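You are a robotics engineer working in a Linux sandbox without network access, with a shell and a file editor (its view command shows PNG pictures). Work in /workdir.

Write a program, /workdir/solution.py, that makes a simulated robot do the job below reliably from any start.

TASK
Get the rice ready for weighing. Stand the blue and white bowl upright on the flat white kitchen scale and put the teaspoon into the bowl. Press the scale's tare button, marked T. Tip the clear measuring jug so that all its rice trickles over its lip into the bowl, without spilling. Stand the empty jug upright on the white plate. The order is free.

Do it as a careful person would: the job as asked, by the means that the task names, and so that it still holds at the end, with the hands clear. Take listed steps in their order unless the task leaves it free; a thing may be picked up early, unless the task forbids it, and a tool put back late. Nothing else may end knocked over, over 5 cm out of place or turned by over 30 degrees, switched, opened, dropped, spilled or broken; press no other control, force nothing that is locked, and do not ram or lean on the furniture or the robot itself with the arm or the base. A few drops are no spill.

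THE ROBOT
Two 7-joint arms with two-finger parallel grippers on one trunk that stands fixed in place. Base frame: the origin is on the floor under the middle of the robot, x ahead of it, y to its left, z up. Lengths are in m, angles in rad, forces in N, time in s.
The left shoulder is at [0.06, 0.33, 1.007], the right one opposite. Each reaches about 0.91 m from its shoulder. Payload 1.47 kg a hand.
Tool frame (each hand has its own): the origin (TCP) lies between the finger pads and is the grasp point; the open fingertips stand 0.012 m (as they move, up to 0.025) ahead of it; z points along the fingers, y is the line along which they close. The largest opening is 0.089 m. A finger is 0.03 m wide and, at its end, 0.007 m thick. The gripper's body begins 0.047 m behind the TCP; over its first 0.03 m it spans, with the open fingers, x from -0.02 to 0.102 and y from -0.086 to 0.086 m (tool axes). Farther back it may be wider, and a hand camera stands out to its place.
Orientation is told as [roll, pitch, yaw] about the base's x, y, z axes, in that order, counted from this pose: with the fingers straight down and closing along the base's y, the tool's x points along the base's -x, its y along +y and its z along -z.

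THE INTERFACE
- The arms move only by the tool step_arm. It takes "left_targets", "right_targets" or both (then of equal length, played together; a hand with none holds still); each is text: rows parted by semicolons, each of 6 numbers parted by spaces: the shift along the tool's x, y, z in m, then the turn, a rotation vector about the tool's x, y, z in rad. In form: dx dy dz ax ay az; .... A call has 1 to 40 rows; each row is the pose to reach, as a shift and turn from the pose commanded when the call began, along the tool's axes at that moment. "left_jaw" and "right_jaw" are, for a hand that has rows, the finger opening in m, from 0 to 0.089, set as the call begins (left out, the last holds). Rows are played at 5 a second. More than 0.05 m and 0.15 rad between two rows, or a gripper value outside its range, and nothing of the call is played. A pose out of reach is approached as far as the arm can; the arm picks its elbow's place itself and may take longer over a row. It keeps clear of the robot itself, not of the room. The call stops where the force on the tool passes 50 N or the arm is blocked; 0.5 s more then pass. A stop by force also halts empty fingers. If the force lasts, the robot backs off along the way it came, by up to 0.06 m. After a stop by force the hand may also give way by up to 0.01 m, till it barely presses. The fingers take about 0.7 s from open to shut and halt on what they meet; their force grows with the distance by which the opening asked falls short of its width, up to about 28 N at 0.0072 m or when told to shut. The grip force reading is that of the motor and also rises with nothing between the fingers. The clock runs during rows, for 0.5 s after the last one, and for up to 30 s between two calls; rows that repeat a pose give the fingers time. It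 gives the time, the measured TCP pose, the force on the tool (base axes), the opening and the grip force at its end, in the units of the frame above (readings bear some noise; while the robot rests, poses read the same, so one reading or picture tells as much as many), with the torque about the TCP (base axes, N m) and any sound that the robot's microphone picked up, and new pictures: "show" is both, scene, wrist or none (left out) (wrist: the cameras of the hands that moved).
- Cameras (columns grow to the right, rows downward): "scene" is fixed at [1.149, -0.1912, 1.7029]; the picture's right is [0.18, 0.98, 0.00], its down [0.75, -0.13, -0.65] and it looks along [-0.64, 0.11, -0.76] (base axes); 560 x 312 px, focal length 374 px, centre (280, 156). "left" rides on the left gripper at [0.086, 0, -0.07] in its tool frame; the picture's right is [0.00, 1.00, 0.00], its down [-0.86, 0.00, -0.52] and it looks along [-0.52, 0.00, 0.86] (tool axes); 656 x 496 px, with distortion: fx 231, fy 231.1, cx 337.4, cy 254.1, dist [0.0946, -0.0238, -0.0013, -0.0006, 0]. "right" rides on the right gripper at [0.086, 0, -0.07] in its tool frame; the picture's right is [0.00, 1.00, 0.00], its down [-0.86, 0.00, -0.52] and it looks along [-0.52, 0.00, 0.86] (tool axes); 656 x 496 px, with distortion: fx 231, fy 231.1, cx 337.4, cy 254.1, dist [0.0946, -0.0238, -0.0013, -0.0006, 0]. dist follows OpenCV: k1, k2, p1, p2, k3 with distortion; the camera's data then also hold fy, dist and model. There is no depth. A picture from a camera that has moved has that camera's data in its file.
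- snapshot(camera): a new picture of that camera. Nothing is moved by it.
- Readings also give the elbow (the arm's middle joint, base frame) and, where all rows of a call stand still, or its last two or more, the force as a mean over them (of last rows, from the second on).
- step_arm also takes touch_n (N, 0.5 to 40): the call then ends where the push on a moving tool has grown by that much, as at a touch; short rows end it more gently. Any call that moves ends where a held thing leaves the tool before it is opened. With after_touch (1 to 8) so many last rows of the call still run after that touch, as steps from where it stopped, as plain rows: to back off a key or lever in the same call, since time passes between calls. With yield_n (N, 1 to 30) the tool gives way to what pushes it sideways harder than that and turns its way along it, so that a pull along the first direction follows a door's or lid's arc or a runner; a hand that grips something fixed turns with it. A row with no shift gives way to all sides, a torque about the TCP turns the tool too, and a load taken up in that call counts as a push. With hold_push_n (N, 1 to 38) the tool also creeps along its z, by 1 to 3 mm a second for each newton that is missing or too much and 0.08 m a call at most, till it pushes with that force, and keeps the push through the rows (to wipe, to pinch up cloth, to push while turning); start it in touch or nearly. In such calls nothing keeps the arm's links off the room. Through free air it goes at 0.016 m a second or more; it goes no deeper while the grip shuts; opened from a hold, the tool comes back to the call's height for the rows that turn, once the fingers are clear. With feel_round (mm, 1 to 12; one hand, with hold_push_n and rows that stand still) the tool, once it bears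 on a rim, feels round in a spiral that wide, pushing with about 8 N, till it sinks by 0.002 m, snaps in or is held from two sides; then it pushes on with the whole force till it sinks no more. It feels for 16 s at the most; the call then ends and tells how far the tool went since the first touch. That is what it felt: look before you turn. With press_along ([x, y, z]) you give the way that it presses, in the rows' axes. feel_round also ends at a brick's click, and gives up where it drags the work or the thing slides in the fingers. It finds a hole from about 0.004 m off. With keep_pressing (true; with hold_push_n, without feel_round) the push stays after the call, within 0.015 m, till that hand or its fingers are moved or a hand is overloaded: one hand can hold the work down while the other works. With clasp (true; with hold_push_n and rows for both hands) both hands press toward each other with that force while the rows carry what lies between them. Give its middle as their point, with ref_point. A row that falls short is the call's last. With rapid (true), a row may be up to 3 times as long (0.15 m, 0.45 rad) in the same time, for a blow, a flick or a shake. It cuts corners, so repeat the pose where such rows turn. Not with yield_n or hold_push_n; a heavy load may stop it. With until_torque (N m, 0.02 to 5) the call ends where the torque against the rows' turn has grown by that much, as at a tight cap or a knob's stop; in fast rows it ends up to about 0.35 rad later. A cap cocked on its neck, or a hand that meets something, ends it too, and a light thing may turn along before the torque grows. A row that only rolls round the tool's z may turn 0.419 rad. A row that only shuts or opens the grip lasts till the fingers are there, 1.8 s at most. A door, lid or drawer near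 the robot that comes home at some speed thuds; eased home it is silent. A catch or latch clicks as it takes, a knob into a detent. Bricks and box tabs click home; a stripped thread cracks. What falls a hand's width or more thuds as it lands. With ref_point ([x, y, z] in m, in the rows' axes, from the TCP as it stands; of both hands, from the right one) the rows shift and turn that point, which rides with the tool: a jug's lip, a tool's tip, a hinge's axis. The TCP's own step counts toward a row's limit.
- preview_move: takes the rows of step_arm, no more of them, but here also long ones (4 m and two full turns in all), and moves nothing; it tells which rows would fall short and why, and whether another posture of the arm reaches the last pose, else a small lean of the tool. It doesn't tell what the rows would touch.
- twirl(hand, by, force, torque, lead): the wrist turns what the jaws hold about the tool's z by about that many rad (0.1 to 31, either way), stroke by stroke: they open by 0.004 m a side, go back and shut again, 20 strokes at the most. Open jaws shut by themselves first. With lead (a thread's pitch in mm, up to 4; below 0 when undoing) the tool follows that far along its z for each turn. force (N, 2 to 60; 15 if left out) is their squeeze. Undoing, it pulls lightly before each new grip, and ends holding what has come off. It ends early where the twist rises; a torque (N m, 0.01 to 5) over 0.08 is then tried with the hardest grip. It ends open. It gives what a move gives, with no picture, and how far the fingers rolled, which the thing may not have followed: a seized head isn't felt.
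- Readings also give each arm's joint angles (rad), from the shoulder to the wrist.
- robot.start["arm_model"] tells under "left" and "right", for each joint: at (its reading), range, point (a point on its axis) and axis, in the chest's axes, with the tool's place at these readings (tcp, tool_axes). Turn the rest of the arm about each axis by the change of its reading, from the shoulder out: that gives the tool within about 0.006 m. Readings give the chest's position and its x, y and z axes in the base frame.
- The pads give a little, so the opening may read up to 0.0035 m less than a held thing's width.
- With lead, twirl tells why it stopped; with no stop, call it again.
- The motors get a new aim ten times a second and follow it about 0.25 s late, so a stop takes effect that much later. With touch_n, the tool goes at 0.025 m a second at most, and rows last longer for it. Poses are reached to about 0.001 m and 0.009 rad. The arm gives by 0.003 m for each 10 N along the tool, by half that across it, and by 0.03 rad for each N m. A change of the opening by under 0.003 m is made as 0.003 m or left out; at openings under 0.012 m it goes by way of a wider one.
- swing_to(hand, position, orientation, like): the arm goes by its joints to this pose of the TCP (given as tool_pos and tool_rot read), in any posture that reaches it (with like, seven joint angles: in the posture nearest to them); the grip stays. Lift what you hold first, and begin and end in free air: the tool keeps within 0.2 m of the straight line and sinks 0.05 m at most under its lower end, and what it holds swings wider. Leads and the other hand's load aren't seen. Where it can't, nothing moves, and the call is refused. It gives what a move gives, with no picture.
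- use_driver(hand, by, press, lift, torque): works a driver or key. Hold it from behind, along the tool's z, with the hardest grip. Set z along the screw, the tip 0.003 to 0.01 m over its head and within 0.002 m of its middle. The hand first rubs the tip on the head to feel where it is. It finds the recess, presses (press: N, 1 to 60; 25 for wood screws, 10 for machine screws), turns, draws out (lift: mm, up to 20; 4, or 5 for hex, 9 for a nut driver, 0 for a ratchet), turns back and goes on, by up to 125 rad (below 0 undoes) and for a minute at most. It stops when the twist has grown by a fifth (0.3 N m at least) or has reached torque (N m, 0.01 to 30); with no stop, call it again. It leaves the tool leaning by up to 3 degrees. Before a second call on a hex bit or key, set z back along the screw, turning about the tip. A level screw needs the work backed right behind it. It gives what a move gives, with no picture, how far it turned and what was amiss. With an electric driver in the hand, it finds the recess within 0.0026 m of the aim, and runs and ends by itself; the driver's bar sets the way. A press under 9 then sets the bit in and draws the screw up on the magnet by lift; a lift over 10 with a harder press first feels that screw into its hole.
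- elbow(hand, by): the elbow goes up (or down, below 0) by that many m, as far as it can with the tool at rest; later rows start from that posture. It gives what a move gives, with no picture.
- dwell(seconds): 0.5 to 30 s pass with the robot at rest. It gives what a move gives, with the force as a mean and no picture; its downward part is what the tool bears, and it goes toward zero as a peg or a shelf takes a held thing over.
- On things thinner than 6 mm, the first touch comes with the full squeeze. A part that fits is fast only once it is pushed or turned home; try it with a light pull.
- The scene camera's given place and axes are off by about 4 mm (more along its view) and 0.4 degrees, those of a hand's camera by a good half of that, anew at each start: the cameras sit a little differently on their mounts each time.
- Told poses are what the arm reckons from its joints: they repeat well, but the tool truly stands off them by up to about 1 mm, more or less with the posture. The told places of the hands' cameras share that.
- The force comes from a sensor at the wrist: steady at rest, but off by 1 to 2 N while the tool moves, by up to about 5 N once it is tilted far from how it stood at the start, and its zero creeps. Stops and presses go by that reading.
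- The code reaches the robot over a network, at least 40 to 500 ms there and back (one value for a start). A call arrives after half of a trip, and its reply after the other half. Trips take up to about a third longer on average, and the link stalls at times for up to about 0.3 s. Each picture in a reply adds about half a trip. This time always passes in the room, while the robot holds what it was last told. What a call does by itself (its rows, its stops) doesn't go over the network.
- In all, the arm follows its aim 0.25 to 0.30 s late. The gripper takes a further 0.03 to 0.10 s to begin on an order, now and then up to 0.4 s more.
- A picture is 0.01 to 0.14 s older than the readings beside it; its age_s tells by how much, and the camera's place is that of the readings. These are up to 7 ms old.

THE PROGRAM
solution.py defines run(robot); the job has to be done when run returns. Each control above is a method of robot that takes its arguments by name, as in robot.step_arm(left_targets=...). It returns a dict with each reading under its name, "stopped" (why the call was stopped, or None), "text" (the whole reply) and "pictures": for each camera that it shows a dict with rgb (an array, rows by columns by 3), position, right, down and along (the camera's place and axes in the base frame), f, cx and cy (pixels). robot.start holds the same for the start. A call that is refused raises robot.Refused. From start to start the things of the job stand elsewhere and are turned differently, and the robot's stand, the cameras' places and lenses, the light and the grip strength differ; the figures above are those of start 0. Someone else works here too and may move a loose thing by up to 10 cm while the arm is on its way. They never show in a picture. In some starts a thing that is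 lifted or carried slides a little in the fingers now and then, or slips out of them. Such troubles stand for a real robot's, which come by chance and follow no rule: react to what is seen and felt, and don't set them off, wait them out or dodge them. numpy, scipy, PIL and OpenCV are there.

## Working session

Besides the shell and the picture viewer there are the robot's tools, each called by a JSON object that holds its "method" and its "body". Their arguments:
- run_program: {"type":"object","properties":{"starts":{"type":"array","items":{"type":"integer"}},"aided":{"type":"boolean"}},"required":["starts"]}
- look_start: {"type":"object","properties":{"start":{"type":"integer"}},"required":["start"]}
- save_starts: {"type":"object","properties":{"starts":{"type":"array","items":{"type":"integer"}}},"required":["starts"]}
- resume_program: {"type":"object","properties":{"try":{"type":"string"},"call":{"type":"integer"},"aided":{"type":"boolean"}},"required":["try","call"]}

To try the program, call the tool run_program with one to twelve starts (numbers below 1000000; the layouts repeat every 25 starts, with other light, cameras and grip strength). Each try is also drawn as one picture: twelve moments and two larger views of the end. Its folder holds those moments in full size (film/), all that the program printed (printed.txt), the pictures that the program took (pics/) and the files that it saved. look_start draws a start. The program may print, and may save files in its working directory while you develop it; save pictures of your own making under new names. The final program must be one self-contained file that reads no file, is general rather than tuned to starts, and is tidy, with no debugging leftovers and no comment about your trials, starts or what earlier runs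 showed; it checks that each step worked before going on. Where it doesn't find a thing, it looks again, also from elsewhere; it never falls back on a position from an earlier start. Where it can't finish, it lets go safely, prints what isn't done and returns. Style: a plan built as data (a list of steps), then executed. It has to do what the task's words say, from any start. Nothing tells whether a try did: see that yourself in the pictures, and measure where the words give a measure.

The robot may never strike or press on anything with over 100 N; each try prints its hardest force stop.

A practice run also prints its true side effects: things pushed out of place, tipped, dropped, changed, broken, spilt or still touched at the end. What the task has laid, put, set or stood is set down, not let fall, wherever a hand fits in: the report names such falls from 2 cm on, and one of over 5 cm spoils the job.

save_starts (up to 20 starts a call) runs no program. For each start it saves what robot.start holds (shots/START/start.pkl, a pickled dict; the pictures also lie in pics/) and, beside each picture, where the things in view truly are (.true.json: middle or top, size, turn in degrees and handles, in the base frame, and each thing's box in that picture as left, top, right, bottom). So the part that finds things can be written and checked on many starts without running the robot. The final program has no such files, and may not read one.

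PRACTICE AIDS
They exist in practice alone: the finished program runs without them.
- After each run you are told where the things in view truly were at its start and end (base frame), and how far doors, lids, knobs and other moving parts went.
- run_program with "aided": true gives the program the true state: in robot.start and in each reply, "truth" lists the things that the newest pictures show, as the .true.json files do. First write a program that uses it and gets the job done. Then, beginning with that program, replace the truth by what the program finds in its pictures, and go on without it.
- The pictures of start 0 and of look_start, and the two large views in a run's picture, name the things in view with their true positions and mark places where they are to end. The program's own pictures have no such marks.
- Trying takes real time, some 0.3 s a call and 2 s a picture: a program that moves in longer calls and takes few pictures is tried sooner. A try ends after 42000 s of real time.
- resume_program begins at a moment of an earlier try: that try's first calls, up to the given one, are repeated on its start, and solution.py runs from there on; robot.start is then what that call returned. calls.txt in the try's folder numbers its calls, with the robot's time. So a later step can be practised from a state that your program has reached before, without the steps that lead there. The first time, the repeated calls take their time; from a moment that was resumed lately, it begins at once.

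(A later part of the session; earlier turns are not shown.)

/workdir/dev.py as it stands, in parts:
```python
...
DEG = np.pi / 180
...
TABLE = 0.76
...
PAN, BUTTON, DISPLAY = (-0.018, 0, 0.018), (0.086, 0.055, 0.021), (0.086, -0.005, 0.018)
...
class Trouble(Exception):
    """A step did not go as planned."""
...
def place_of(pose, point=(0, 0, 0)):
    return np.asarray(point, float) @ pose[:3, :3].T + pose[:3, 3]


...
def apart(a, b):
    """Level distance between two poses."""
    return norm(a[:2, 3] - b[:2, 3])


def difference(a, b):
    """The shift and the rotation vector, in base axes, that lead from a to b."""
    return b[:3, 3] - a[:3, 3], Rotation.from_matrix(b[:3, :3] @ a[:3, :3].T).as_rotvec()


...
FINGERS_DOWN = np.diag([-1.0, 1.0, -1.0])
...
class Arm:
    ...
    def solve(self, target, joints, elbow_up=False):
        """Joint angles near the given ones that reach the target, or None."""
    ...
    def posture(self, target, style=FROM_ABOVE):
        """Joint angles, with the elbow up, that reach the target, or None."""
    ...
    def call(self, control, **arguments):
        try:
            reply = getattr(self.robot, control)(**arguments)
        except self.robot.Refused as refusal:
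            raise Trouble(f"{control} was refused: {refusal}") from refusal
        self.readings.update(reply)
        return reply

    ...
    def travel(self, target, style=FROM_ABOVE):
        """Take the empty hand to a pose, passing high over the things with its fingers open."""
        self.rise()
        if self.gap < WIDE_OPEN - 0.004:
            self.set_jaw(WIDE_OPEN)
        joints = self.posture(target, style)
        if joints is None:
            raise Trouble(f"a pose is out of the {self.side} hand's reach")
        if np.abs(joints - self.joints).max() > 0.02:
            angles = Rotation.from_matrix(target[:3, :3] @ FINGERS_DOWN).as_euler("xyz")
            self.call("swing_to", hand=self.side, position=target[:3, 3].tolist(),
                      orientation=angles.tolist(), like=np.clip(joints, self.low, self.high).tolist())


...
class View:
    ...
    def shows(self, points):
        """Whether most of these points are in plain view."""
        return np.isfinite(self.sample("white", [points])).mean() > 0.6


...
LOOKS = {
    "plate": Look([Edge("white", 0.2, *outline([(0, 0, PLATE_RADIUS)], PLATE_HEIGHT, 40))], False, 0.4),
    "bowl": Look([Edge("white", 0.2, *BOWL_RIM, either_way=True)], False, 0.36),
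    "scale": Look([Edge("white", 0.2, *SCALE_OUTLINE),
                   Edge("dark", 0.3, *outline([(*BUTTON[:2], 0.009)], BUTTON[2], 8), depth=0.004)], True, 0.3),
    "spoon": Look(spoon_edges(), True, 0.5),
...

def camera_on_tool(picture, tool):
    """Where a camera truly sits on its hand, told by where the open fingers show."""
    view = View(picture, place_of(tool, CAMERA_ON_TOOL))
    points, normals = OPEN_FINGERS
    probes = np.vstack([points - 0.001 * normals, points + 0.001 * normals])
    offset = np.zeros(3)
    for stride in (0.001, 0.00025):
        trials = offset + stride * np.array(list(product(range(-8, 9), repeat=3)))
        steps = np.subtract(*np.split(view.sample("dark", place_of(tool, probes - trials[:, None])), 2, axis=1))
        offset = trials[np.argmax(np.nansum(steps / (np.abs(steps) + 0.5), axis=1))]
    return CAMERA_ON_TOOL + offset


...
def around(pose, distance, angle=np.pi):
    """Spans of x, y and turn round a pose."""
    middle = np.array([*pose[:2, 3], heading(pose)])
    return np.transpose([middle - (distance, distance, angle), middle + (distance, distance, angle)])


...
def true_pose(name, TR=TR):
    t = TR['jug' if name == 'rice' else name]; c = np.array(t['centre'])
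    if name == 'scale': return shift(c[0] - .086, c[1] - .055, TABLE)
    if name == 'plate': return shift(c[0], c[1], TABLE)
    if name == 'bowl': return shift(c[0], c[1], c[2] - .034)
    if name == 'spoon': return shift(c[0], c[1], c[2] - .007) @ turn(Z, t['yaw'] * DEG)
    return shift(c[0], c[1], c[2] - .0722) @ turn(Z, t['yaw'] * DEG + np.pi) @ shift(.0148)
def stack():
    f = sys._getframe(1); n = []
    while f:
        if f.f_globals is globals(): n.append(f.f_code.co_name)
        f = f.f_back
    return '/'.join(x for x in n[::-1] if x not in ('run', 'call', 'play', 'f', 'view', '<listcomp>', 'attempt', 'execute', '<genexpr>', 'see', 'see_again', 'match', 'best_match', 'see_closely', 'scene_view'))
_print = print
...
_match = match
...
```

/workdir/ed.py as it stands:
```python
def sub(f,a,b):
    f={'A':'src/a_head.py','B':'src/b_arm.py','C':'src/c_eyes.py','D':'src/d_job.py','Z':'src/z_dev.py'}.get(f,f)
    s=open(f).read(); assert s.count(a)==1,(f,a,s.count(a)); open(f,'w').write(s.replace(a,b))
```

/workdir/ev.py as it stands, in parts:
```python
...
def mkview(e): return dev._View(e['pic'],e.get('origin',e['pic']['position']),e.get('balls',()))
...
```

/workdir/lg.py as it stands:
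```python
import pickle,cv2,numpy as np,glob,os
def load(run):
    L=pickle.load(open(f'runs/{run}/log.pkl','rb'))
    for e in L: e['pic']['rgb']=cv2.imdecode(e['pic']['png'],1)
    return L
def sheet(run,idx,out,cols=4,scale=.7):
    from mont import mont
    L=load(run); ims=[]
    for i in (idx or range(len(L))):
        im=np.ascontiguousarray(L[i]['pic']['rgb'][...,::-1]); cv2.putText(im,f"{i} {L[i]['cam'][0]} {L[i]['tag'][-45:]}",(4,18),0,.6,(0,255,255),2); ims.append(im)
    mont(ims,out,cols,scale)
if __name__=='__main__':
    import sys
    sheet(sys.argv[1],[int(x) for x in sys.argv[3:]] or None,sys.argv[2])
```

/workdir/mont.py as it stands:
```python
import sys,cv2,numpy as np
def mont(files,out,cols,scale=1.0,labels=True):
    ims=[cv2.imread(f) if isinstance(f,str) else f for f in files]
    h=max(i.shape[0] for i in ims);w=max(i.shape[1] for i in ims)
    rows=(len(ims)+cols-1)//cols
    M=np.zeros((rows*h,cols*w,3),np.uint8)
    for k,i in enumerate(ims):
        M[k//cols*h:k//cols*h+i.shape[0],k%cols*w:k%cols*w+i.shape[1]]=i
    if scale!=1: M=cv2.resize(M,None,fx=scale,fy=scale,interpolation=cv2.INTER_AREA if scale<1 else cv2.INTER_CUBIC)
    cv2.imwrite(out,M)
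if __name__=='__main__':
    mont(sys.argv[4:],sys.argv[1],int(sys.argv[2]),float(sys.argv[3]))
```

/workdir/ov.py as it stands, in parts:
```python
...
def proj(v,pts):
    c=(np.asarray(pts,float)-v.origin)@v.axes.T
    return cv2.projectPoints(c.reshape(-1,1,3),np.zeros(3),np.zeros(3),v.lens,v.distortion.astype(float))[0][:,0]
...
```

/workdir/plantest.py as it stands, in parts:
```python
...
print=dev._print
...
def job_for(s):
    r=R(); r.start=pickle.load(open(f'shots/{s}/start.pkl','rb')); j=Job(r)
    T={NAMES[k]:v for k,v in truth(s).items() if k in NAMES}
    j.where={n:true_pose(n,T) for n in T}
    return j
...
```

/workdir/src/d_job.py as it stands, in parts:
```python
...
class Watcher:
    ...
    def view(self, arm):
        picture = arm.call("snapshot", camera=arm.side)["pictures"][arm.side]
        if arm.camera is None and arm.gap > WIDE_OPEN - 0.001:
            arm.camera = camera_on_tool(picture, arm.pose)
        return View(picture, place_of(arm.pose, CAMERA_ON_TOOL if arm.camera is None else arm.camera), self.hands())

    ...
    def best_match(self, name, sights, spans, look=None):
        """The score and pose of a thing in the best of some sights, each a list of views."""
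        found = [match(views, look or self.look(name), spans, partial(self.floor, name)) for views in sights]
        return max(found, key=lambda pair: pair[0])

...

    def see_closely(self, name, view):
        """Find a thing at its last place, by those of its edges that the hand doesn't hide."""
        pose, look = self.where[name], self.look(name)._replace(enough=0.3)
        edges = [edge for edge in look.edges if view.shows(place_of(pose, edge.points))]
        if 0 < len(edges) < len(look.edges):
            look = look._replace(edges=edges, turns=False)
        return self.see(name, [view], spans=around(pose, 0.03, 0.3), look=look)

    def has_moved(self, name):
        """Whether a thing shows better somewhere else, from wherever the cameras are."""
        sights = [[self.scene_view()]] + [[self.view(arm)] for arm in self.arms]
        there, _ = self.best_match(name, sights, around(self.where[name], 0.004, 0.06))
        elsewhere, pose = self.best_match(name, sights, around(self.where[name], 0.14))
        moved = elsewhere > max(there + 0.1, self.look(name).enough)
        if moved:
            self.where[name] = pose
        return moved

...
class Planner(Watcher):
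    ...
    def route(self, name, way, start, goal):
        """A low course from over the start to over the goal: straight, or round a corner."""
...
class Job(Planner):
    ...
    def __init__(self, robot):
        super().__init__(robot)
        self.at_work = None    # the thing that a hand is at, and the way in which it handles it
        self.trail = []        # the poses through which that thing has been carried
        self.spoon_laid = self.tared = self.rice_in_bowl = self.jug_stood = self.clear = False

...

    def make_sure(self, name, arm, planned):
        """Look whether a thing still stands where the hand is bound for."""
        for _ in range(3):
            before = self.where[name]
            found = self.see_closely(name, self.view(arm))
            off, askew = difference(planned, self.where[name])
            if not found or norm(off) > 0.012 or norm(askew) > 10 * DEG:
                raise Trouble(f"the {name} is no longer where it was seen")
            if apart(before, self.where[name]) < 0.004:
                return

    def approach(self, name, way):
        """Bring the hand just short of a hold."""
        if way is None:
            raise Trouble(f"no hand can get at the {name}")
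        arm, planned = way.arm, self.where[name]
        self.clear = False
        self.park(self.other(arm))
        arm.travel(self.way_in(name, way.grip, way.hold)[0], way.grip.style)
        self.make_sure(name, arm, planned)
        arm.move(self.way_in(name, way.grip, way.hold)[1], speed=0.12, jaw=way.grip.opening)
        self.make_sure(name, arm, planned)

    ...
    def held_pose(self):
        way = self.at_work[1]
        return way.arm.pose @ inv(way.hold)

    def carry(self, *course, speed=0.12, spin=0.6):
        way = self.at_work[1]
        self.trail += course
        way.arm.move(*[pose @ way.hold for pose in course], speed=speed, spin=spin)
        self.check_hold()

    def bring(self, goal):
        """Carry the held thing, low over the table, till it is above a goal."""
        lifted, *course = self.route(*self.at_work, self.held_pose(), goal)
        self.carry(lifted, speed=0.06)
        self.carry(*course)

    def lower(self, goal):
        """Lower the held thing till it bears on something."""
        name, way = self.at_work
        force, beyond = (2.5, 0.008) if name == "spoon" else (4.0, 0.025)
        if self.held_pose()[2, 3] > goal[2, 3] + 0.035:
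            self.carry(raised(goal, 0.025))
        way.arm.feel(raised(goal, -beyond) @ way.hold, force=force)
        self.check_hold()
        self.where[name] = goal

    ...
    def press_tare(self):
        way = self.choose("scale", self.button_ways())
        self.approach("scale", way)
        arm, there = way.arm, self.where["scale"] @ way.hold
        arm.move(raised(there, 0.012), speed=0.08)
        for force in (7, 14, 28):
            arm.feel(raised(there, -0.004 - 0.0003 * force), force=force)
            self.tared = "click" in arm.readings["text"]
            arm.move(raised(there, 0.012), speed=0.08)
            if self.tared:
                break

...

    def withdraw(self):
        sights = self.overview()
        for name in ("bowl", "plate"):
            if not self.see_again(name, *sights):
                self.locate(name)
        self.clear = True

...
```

```bash
cd /workdir; python ov.py v/a.png 012_start24:16:spoon 012_start24:17:spoon 012_start24:19:spoon "012_start24:17:spoon:not wood" "012_start24:19:spoon:not wood" 012_start23:19:spoon; for d in runs/012*; do echo "$d $(grep 'move_bowl/take/set_jaw\|move_bowl/set_on/bring' $d/trace.txt | sed -E 's/.* g(0\.[0-9]+) .* t([0-9]+) inhand/\1 t\2/' | cut -c1-40 | head -3 | tr '\n' ' ')"; done
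```

```text
runs/012_start0 0.0123 t1 [0.001 0.062 0.054] 0.0123 t1 [0.001 0.061 0.054] 0.0123 t0 [0.    0.061 0.054] 
runs/012_start10 0.0 t0 [0.029 0.032 0.022] 0.0124 t0 [ 0.001 -0.06   0.053] 0.0124 t0 [ 0.001 -0.06   0.053] 
runs/012_start11 0.0127 t0 [ 0.    -0.061  0.053] 0.0173 t13 [ 0.001 -0.049  0.07 ] 0.0 t0 [-0.071 -0.058  0.082] 
runs/012_start19 0.0129 t0 [ 0.001 -0.061  0.054] 0.0129 t1 [ 0.001 -0.06   0.055] 0.0129 t1 [ 0.001 -0.061  0.055] 
runs/012_start20 0.0124 t0 [0.    0.06  0.053] 0.0124 t1 [-0.     0.06   0.053] 0.012 t0 [0.001 0.06  0.054] 
runs/012_start21 0.0129 t0 [ 0.003 -0.061  0.053] 0.0129 t0 [ 0.003 -0.061  0.053] 0.0129 t0 [ 0.003 -0.061  0.053] 
runs/012_start22 44.4 l move_bowl/take/set_jaw p[0.459, 0 0.0128 t0 [-0.     0.061  0.054] 0.0128 t0 [0.    0.062 0.054] 
runs/012_start23 0.0121 t0 [ 0.    -0.061  0.054] 0.0121 t0 [-0.    -0.061  0.054] 0.0121 t0 [ 0.    -0.06   0.054] 
runs/012_start24 0.012 t1 [ 0.001 -0.061  0.054] 0.012 t1 [ 0.    -0.061  0.056] 0.012 t0 [ 0.001 -0.061  0.057] 
runs/012_start6 0.0129 t0 [0.001 0.061 0.053] 0.0129 t0 [0.001 0.061 0.053] 0.0129 t1 [0.    0.061 0.053] 
runs/012_start7 0.0127 t0 [-0.001 -0.062  0.054] 0.0127 t0 [-0.001 -0.062  0.054] 0.0127 t1 [-0.002 -0.062  0.054] 
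runs/012_start8 0.0127 t0 [0.    0.061 0.055] 0.0127 t0 [0.    0.061 0.054] 0.0127 t1 [0.    0.061 0.054] 
```

View /workdir/v/a.png

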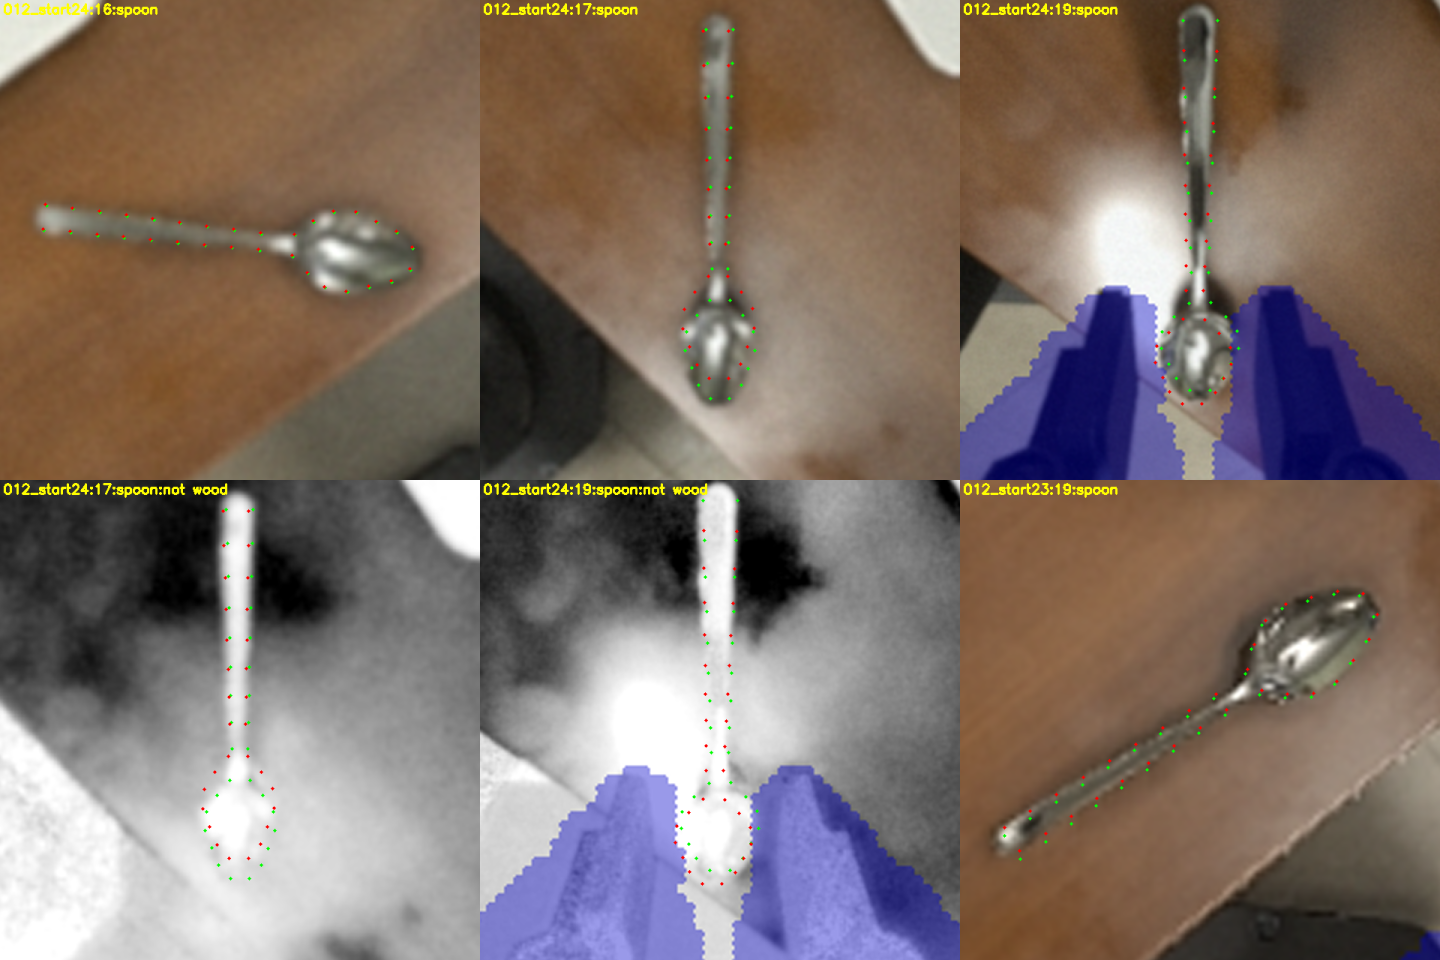

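```bash
cd /workdir; python - <<'E'
from ed import sub
s=open('src/d_job.py').read()
a=s.index('    def see_closely('); b=s.index('    def has_moved(')
s=s[:a]+'''    def close_match(self, name, view):
        """A thing's score and pose at its last place, by the edges that the hand doesn't hide."""
        pose, look = self.where[name], self.look(name)
        edges = [edge for edge in look.edges if view.shows(place_of(pose, edge.points))]
        if 0 < len(edges) < len(look.edges):
            look = look._replace(edges=edges, turns=False)
        return self.best_match(name, [[view]], around(pose, 0.03, 0.3), look)

'''+s[b:]
a=s.index('    def make_sure('); b=s.index('    def approach(')
s=s[:a]+'''    def make_sure(self, name, arm, planned):
        """Look whether a thing still stands where the hand is bound for.

        Glare can hide it from here: a doubt no longer counts once a look from elsewhere has settled it.
        """
        for _ in range(3):
            score, pose = self.close_match(name, self.view(arm))
            off, askew = difference(planned, pose)
            if score < FAINT or norm(off) > 0.012 or norm(askew) > 10 * DEG:
                if name in self.doubted and apart(self.doubted[name], planned) < 0.008:
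                    return
                self.doubted[name] = planned
                raise Trouble(f"the {name} does not show where it was seen")
            if score < self.look(name).enough:
                return
            before, self.where[name] = self.where[name], pose
            if apart(before, pose) < 0.004:
                return

'''+s[b:]
open('src/d_job.py','w').write(s)
sub('D','''        self.spoon_laid = self.tared''','''        self.doubted = {}      # where things did not show as the hand came near
        self.spoon_laid = self.tared''')
sub('C','''

def camera_on_tool''','''FAINT = 0.28


def camera_on_tool''')
sub('D','''        lifted, *course = self.route(*self.at_work, self.held_pose(), goal)
        self.carry(lifted, speed=0.06)
''','''        name, way = self.at_work
        lifted, *course = self.route(name, way, self.held_pose(), goal)
        gap = way.arm.gap
        self.carry(lifted, speed=0.06)
        if abs(way.arm.gap - gap) > 0.003:
            raise Trouble(f"the {name} is slipping from the fingers")
''')
sub('D','for force in (7, 14, 28):','for force in (8, 16, 28, 40):')
sub('B','''        joints = self.posture(target, style)
        if joints is None:
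            raise Trouble(f"a pose is out of the {self.side} hand's reach")
        if np.abs(joints - self.joints).max() > 0.02:
            angles = Rotation.from_matrix(target[:3, :3] @ FINGERS_DOWN).as_euler("xyz")
            self.call("swing_to", hand=self.side, position=target[:3, 3].tolist(),
                      orientation=angles.tolist(), like=np.clip(joints, self.low, self.high).tolist())
''','''        try:
            self.swing(target, style)
        except Trouble:
            # Go by way of open space in front of the shoulder.
            for pose, pose_style in ((self.pose, None), (target, style)):
                pose = pose.copy()
                pose[:3, 3] = self.pivots[0] + (0.48, 0, 0.08)
                self.swing(pose, pose_style)
            self.swing(target, style)

    def swing(self, target, style=None):
        """Go to a pose by the joints: in a posture of this style, or else near the present one."""
        joints = self.posture(target, style) if style else self.solve(target, self.joints)
        if joints is None:
            raise Trouble(f"a pose is out of the {self.side} hand's reach")
        if np.abs(joints - self.joints).max() > 0.02:
            angles = Rotation.from_matrix(target[:3, :3] @ FINGERS_DOWN).as_euler("xyz")
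            self.call("swing_to", hand=self.side, position=target[:3, 3].tolist(),
                      orientation=angles.tolist(), like=np.clip(joints, self.low, self.high).tolist())
''')
sub('Z',"'see_closely'","'close_match'")
E
./build.sh dev; grep -n ' 15[5-9]\.[0-9] s' runs/012_start20/calls.txt; python - <<'E'
import pickle,numpy as np
from plantest import *
j=job_for(20); print(j.right.pivots[0], j.left.pivots[0])
E
cat > t1.py <<'E'
from ev import *
for run in sorted(glob.glob('runs/012*')):
    L=load(run[5:]); o=[]
    for i,e in enumerate(L):
        if e['cam']=='scene' and e['tag'].endswith('has_moved') and e['tag'].startswith(('move_bowl','move_spoon')):
            T=true_pose('jug',e['truth']); vs=[mkview(x) for x in L[i:i+3]]; f=lambda p:np.full(len(p),TABLE)
            a=[dev._match([v],LOOKS['rice'],around(T,.004),f)[0] for v in vs]; b=[dev._match([v],LOOKS['rice'],around(T,.14),f)[0] for v in vs]
            o.append(f'{max(a):.2f}/{max(b):.2f}')
    print(run,*o)
E
python t1.py
python - <<'E'
from lg import *
from mont import mont
ims=[]
for s in (7,0,6,11,19,20,21,22,23,8,10):
    L=load(f'012_start{s}'); e=[x for x in L if x['cam']=='left' and 'withdraw' in x['tag']][-1]
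    from ov import mkview,proj,true_pose,place_of,PAN
    v=mkview(e); c=proj(v,[place_of(true_pose('scale',e['truth']),(0.02,0,0.04))])[0]; k=2.4
    im=cv2.warpAffine(e['pic']['rgb'][...,::-1].copy(),np.array([[k,0,180-k*c[0]],[0,k,180-k*c[1]]]),(360,360),flags=cv2.INTER_CUBIC)[::-1,::-1].copy(); cv2.putText(im,str(s),(4,18),0,.6,(0,255,255),2); ims.append(im)
mont(ims,'v/a.png',4)
E
```

```text
90:90 155.7 s swing_to
91:91 155.8 s snapshot
92:92 158.9 s swing_to
93:93 159.0 s snapshot
[ 0.0599 -0.3299  1.007 ] [0.0601 0.3301 1.007 ]
runs/012_start0 0.80/0.80 0.80/0.80 0.87/0.87 0.81/0.81
runs/012_start10 0.83/0.83 0.84/0.84 0.83/0.83 0.84/0.84
runs/012_start11 0.70/0.70 0.68/0.68 0.85/0.85 0.69/0.70
runs/012_start19 0.71/0.72 0.70/0.72 0.84/0.85 0.85/0.85
runs/012_start20 0.84/0.84 0.83/0.83 0.85/0.85 0.84/0.84
runs/012_start21 0.81/0.81 0.81/0.81 0.86/0.86 0.87/0.87
runs/012_start22 0.76/0.76 0.76/0.76 0.83/0.84 0.85/0.85
runs/012_start23 0.79/0.79 0.79/0.79 0.86/0.86 0.87/0.87
runs/012_start24 0.79/0.79 0.78/0.78
runs/012_start6 0.79/0.79 0.79/0.79 0.80/0.80 0.83/0.83
runs/012_start7 0.71/0.71 0.70/0.70 0.81/0.81 0.70/0.70
runs/012_start8 0.78/0.78 0.77/0.77 0.85/0.85 0.81/0.81
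```

View /workdir/v/a.png

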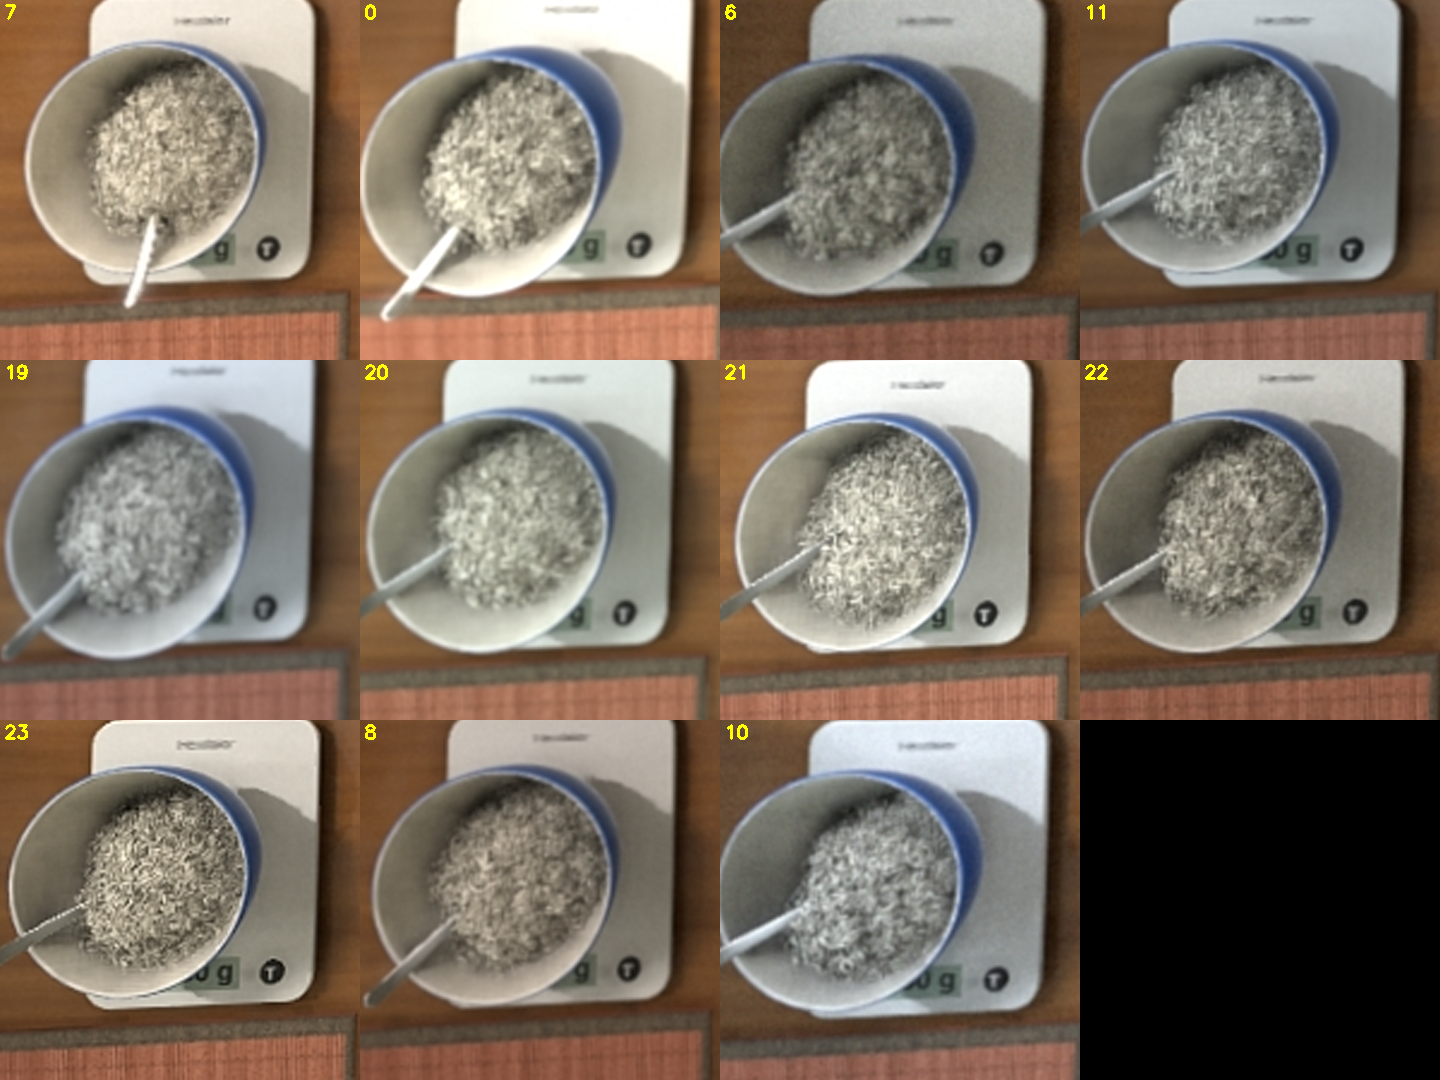

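```bash
cd /workdir && wc -l src/*.py && cat src/a_head.py src/b_arm.py
```

```text
  144 src/a_head.py
  186 src/b_arm.py
  193 src/c_eyes.py
    5 src/c_stub.py
  629 src/d_job.py
   78 src/z_dev.py
 1235 total
"""Get the rice ready for weighing.

The hand cameras find the things by their outlines.  The bowl is stood on the
scale, the teaspoon is laid in it, the tare button is pressed, the jug is taken
by its handle and emptied by a roll of the wrist, and then stood on the plate.
PLAN, at the end of the file, lists these steps, each with its check.

Poses are 4 x 4 matrices in the base frame.  A thing's frame lies under its
middle, at its foot; x points to the jug's lip, the spoon's head and the
scale's display.
"""
from collections import Counter, namedtuple
from functools import partial
from itertools import product

import cv2
import numpy as np
from numpy.linalg import inv, norm
from scipy.ndimage import maximum_filter1d
from scipy.spatial.transform import Rotation

DEG = np.pi / 180
X, Y, Z = np.eye(3)

# The table, and the sizes of the things (m).
TABLE = 0.76
EVERYWHERE = ((0.28, 0.90), (-0.66, 0.72), (-np.pi, np.pi))
TRAVEL_HEIGHT = TABLE + 0.26
BOWL_RADIUS, BOWL_HEIGHT = 0.075, 0.068
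PLATE_RADIUS, PLATE_HEIGHT, PLATE_FLOOR = 0.0995, 0.02, 0.0065
SCALE_HALF, SCALE_HEIGHT = (0.11, 0.085), 0.018
PAN, BUTTON, DISPLAY = (-0.018, 0, 0.018), (0.086, 0.055, 0.021), (0.086, -0.005, 0.018)
JUG_RADIUS, JUG_FOOT_RADIUS, JUG_HEIGHT = 0.06, 0.05, 0.145
JUG_LIP, JUG_HANDLE = (0.072, 0, 0.14), (-0.095, 0, 0.085)


class Trouble(Exception):
    """A step did not go as planned."""


# ---------------------------------------------------------------- geometry

def shift(x=0.0, y=0.0, z=0.0):
    pose = np.eye(4)
    pose[:3, 3] = x, y, z
    return pose


def turn(axis, angle=1.0):
    pose = np.eye(4)
    pose[:3, :3] = cv2.Rodrigues(np.asarray(axis, float) * angle)[0]
    return pose


def aim(azimuth, dip):
    """The tool pointing along an azimuth and dipped below level, camera on top."""
    return turn(Z, azimuth) @ turn(Y, np.pi / 2 + dip) @ turn(Z, np.pi)


def place_of(pose, point=(0, 0, 0)):
    return np.asarray(point, float) @ pose[:3, :3].T + pose[:3, 3]


def heading(pose):
    return np.arctan2(pose[1, 0], pose[0, 0])


def wrap(angle):
    return (angle + np.pi) % (2 * np.pi) - np.pi


def raised(pose, by):
    return shift(z=by) @ pose


def at_least(pose, height):
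    return raised(pose, max(0.0, height - pose[2, 3]))


def apart(a, b):
    """Level distance between two poses."""
    return norm(a[:2, 3] - b[:2, 3])


def difference(a, b):
    """The shift and the rotation vector, in base axes, that lead from a to b."""
    return b[:3, 3] - a[:3, 3], Rotation.from_matrix(b[:3, :3] @ a[:3, :3].T).as_rotvec()


def subdivide(path, length, angle, ease=1):
    """Poses along a path, at most a length and an angle apart, closer at both ends."""
    legs = [difference(a, b) for a, b in zip(path, path[1:])]
    marks = np.cumsum([0] + [max(norm(s) / length, norm(r) / angle, 1e-6) for s, r in legs])
    count = np.arange(1, int(np.ceil(marks[-1])) + ease)
    strides = np.minimum(ease, np.minimum(count, count[::-1]))
    poses = []
    for mark in np.cumsum(strides) / strides.sum() * marks[-1]:
        leg = min(np.searchsorted(marks, mark, "right"), len(legs)) - 1
        part = (mark - marks[leg]) / (marks[leg + 1] - marks[leg])
        pose = turn(legs[leg][1], part) @ path[leg]
        pose[:3, 3] = path[leg][:3, 3] + part * legs[leg][0]
        poses.append(pose)
    return poses


def hand_balls(opening):
    """Balls (x, y, z, radius; tool frame) that cover fingers, gripper, wrist and camera."""
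    half = opening / 2
    side = [(0.009, half + 0.003, 0.016, 0.006), (-0.009, half + 0.003, 0.016, 0.006),
            (0.008, half + 0.005, 0.003, 0.009), (-0.008, half + 0.005, 0.003, 0.009),
            (0, half + 0.008, -0.012, 0.016), (0, half + 0.018, -0.028, 0.016),
            (0, half + 0.03, -0.048, 0.018), (0, 0.03, -0.068, 0.02), (0, 0.02, -0.1, 0.042)]
    middle = [(0, 0, -0.15, 0.05), (0, 0, -0.2, 0.05), (0, 0, -0.25, 0.06), (-0.05, 0, -0.12, 0.03)]
    camera = [(0.055, 0, -0.078, 0.012), (0.088, 0, -0.072, 0.024)]
    return np.array(side + [(x, -y, z, r) for x, y, z, r in side] + middle + camera)


# Each thing as upright posts (x, y, height, radius) in its own frame.
POSTS = {
    "bowl": [(0, 0, BOWL_HEIGHT, BOWL_RADIUS)],
    "plate": [(0, 0, PLATE_HEIGHT, PLATE_RADIUS)],
    "jug": [(0, 0, JUG_HEIGHT, JUG_RADIUS), (0.045, 0, JUG_HEIGHT, 0.028),
            (-0.072, 0, 0.138, 0.013), (-0.091, 0, 0.135, 0.013)],
    "scale": [(x, y, SCALE_HEIGHT, 0.025)
              for x in np.linspace(-0.085, 0.085, 7) for y in np.linspace(-0.06, 0.06, 5)],
    "spoon": [(x, 0, 0.014, 0.008) for x in np.linspace(-0.065, 0.065, 9)],
}
# The underside of each thing that is carried, as level discs (x, y, z, radius).
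UNDERSIDES = {
    "bowl": [(0, 0, 0, BOWL_RADIUS)],
    "jug": [(0, 0, 0, JUG_FOOT_RADIUS + 0.005), (-0.091, 0, 0.02, 0.013)],
    "spoon": [(x, 0, 0, 0.015) for x in np.linspace(-0.066, 0.066, 6)],
}


def clearance(poses, balls, posts):
    """The least distance between balls that ride on the poses and upright posts."""
    centres = np.array([place_of(pose, balls[:, :3]) for pose in poses])[:, :, None]
    beside = norm(centres[..., :2] - posts[:, :2], axis=-1) - posts[:, 3]
    above = centres[..., 2] - posts[:, 2]
    distance = np.where((beside > 0) & (above > 0), np.hypot(beside, above), np.maximum(beside, above))
    return (distance - balls[:, 3, None]).min()


# -------------------------------------------------------------------- arms

FINGERS_DOWN = np.diag([-1.0, 1.0, -1.0])
CAMERA_ON_TOOL, CAMERA_DIP = (0.086, 0, -0.07), 31.2 * DEG
ROWS_PER_SECOND, ROWS_PER_CALL = 5, 40
WIDE_OPEN = 0.089
STRAIGHTEST_ELBOW = 0.62
ARM_LENGTH, WRIST_BEHIND, WRIST_OFFSET = 0.642, 0.247, 0.076

# Joints 2 to 7 in the two postures that are used: hand from above, hand from the side.
FROM_ABOVE = (0.0, 0.0, 2.1, 0.0, 0.8, 0.0)
FROM_THE_SIDE = (0.3, 0.0, 2.0, 1.3, 1.3, -2.3)


class Arm:
    """One arm: its readings, its kinematics and its moves."""

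    def __init__(self, robot, side, readings):
        self.robot, self.side, self.readings = robot, side, readings
        model = robot.start["arm_model"][side]
        chest = shift(*robot.start["chest position"])
        chest[:3, :3] = np.transpose(robot.start["chest axes"])
        tool = shift(*model["tcp"])
        tool[:3, :3] = Rotation.from_matrix(np.transpose(model["tool_axes"])).as_matrix()
        self.model_tool, self.model_joints = chest @ tool, np.array(model["at"])
        self.pivots = place_of(chest, model["point"])
        self.axes = np.array(model["axis"]) @ chest[:3, :3].T
        self.axes /= norm(self.axes, axis=1, keepdims=True)
        self.low, self.high = np.array(model["range"]).T
        self.low[3] = STRAIGHTEST_ELBOW
        self.camera = None

    @property
    def pose(self):
        pose = shift(*self.readings[self.side + "_tool_pos"])
        angles = self.readings[self.side + "_tool_rot"]
        pose[:3, :3] = Rotation.from_euler("xyz", angles).as_matrix() @ FINGERS_DOWN
        return pose

    @property
    def joints(self):
        return np.array(self.readings[self.side + "_joint angles"])

    @property
    def gap(self):
        return self.readings[self.side + "_finger_gap"]

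    @property
    def upward_force(self):
        return self.readings[self.side + "_ft_force"][2]

    def bearing(self, pose):
        """The azimuth of a pose as seen from the shoulder."""
        x, y = pose[:2, 3] - self.pivots[0, :2]
        return np.arctan2(y, x)

    def twist(self, pose):
        """How far the camera's side of a hanging hand is turned from facing outward."""
        return wrap(heading(pose) - self.bearing(pose))

    def may_reach(self, pose):
        """A quick test: whether the wrist would lie within the arm's length."""
        x, y, z = place_of(inv(pose), self.pivots[0])
        return np.hypot(np.hypot(x, y) - WRIST_OFFSET, z + WRIST_BEHIND) < ARM_LENGTH

    def forward(self, joints):
        """The tool's pose and its Jacobian."""
        pose, axes, pivots = np.eye(4), [], []
        for axis, pivot, angle in zip(self.axes, self.pivots, joints - self.model_joints):
            axes.append(pose[:3, :3] @ axis)
            pivots.append(place_of(pose, pivot))
            link = turn(axis, angle)
            link[:3, 3] = pivot - link[:3, :3] @ pivot
            pose = pose @ link
        pose = pose @ self.model_tool
        return pose, np.hstack([np.cross(axes, pose[:3, 3] - np.array(pivots)), axes]).T

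    def solve(self, target, joints, elbow_up=False):
        """Joint angles near the given ones that reach the target, or None."""
        joints = np.array(joints, float)
        for _ in range(40):
            pose, jacobian = self.forward(joints)
            error = np.concatenate(difference(pose, target))
            if norm(error) < 1e-3:
                return joints
            if elbow_up:
                jacobian[:, 2] = 0
            step = jacobian.T @ np.linalg.solve(jacobian @ jacobian.T + 2e-4 * np.eye(6), error)
            joints += step * min(1.0, 0.4 / np.abs(step).max())
        return None

    def posture(self, target, style=FROM_ABOVE):
        """Joint angles, with the elbow up, that reach the target, or None."""
        seed = np.array([self.bearing(target) * self.axes[0, 2], *style])
        pose, jacobian = self.forward(seed)
        seed[6] += difference(pose, target)[1] @ jacobian[3:, 6]
        joints = self.solve(target, seed, elbow_up=True)
        if joints is not None:
            joints[6] = wrap(joints[6])
        return joints

    def leeway(self, path, joints):
        """How far (rad) the joints stay from their ends, and the wrist from straight, on a path."""
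        least = np.inf
        for pose in [path[0]] + subdivide([path[0], *path], 0.06, 0.3):
            joints = None if joints is None else self.solve(pose, joints)
            if joints is None:
                return -np.inf
            least = min(least, *(joints - self.low), *(self.high - joints), abs(joints[5]) + 0.06)
            if least < 0:
                break
        return least

    def call(self, control, **arguments):
        try:
            reply = getattr(self.robot, control)(**arguments)
        except self.robot.Refused as refusal:
            raise Trouble(f"{control} was refused: {refusal}") from refusal
        self.readings.update(reply)
        return reply

    def play(self, origin, poses, jaw=None, **options):
        """One step_arm call through poses, counted from the origin."""
        rows = [np.concatenate(difference(np.eye(4), inv(origin) @ pose)) for pose in poses]
        options[self.side + "_targets"] = "; ".join(" ".join(f"{v:.5f}" for v in row) for row in rows)
        if jaw is not None:
            options[self.side + "_jaw"] = jaw
        return self.call("step_arm", **options)

    def move(self, *path, speed=0.18, spin=0.65, jaw=None):
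        """Follow a path in straight lines; it is trouble not to arrive."""
        poses = [self.pose]
        poses += subdivide([self.pose, *path], speed / ROWS_PER_SECOND, spin / ROWS_PER_SECOND, ease=3)
        count = min(ROWS_PER_CALL, int(3.0 * ROWS_PER_SECOND / spin))
        for first in range(0, len(poses) - 1, count):
            stopped = self.play(poses[first], poses[first + 1:first + 1 + count], jaw)["stopped"]
            if stopped:
                raise Trouble(stopped)
        off, askew = difference(self.pose, path[-1])
        if norm(off) > 0.01 or norm(askew) > 0.08:
            raise Trouble(f"the {self.side} hand fell short of its pose")

    def feel(self, *path, force):
        """Follow a short path slowly; tell whether something was touched on the way."""
        poses = subdivide([self.pose, *path], 0.005, 0.05)[:ROWS_PER_CALL]
        return bool(self.play(self.pose, poses, touch_n=force)["stopped"])

    def set_jaw(self, opening):
        self.play(self.pose, [self.pose] * 3, opening)

    def wait(self, seconds):
        self.call("dwell", seconds=seconds)

    def rise(self):
        """Go up to the height of travel, drawing the hand in if the arm is too short for that."""
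        if self.pose[2, 3] < TRAVEL_HEIGHT - 0.01:
            inward = -place_of(turn(Z, self.bearing(self.pose)), X)
            targets = [shift(*inward * by) @ at_least(self.pose, TRAVEL_HEIGHT) for by in np.arange(0, 0.1, 0.015)]
            self.move(next((t for t in targets if self.leeway([self.pose, t], self.joints) > 0), targets[2]))

    def travel(self, target, style=FROM_ABOVE):
        """Take the empty hand to a pose, passing high over the things with its fingers open."""
        self.rise()
        if self.gap < WIDE_OPEN - 0.004:
            self.set_jaw(WIDE_OPEN)
        try:
            self.swing(target, style)
        except Trouble:
            # Go by way of open space in front of the shoulder.
            for pose, pose_style in ((self.pose, None), (target, style)):
                pose = pose.copy()
                pose[:3, 3] = self.pivots[0] + (0.48, 0, 0.08)
                self.swing(pose, pose_style)
            self.swing(target, style)

    def swing(self, target, style=None):
        """Go to a pose by the joints: in a posture of this style, or else near the present one."""
        joints = self.posture(target, style) if style else self.solve(target, self.joints)
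        if joints is None:
            raise Trouble(f"a pose is out of the {self.side} hand's reach")
        if np.abs(joints - self.joints).max() > 0.02:
            angles = Rotation.from_matrix(target[:3, :3] @ FINGERS_DOWN).as_euler("xyz")
            self.call("swing_to", hand=self.side, position=target[:3, 3].tolist(),
                      orientation=angles.tolist(), like=np.clip(joints, self.low, self.high).tolist())
```

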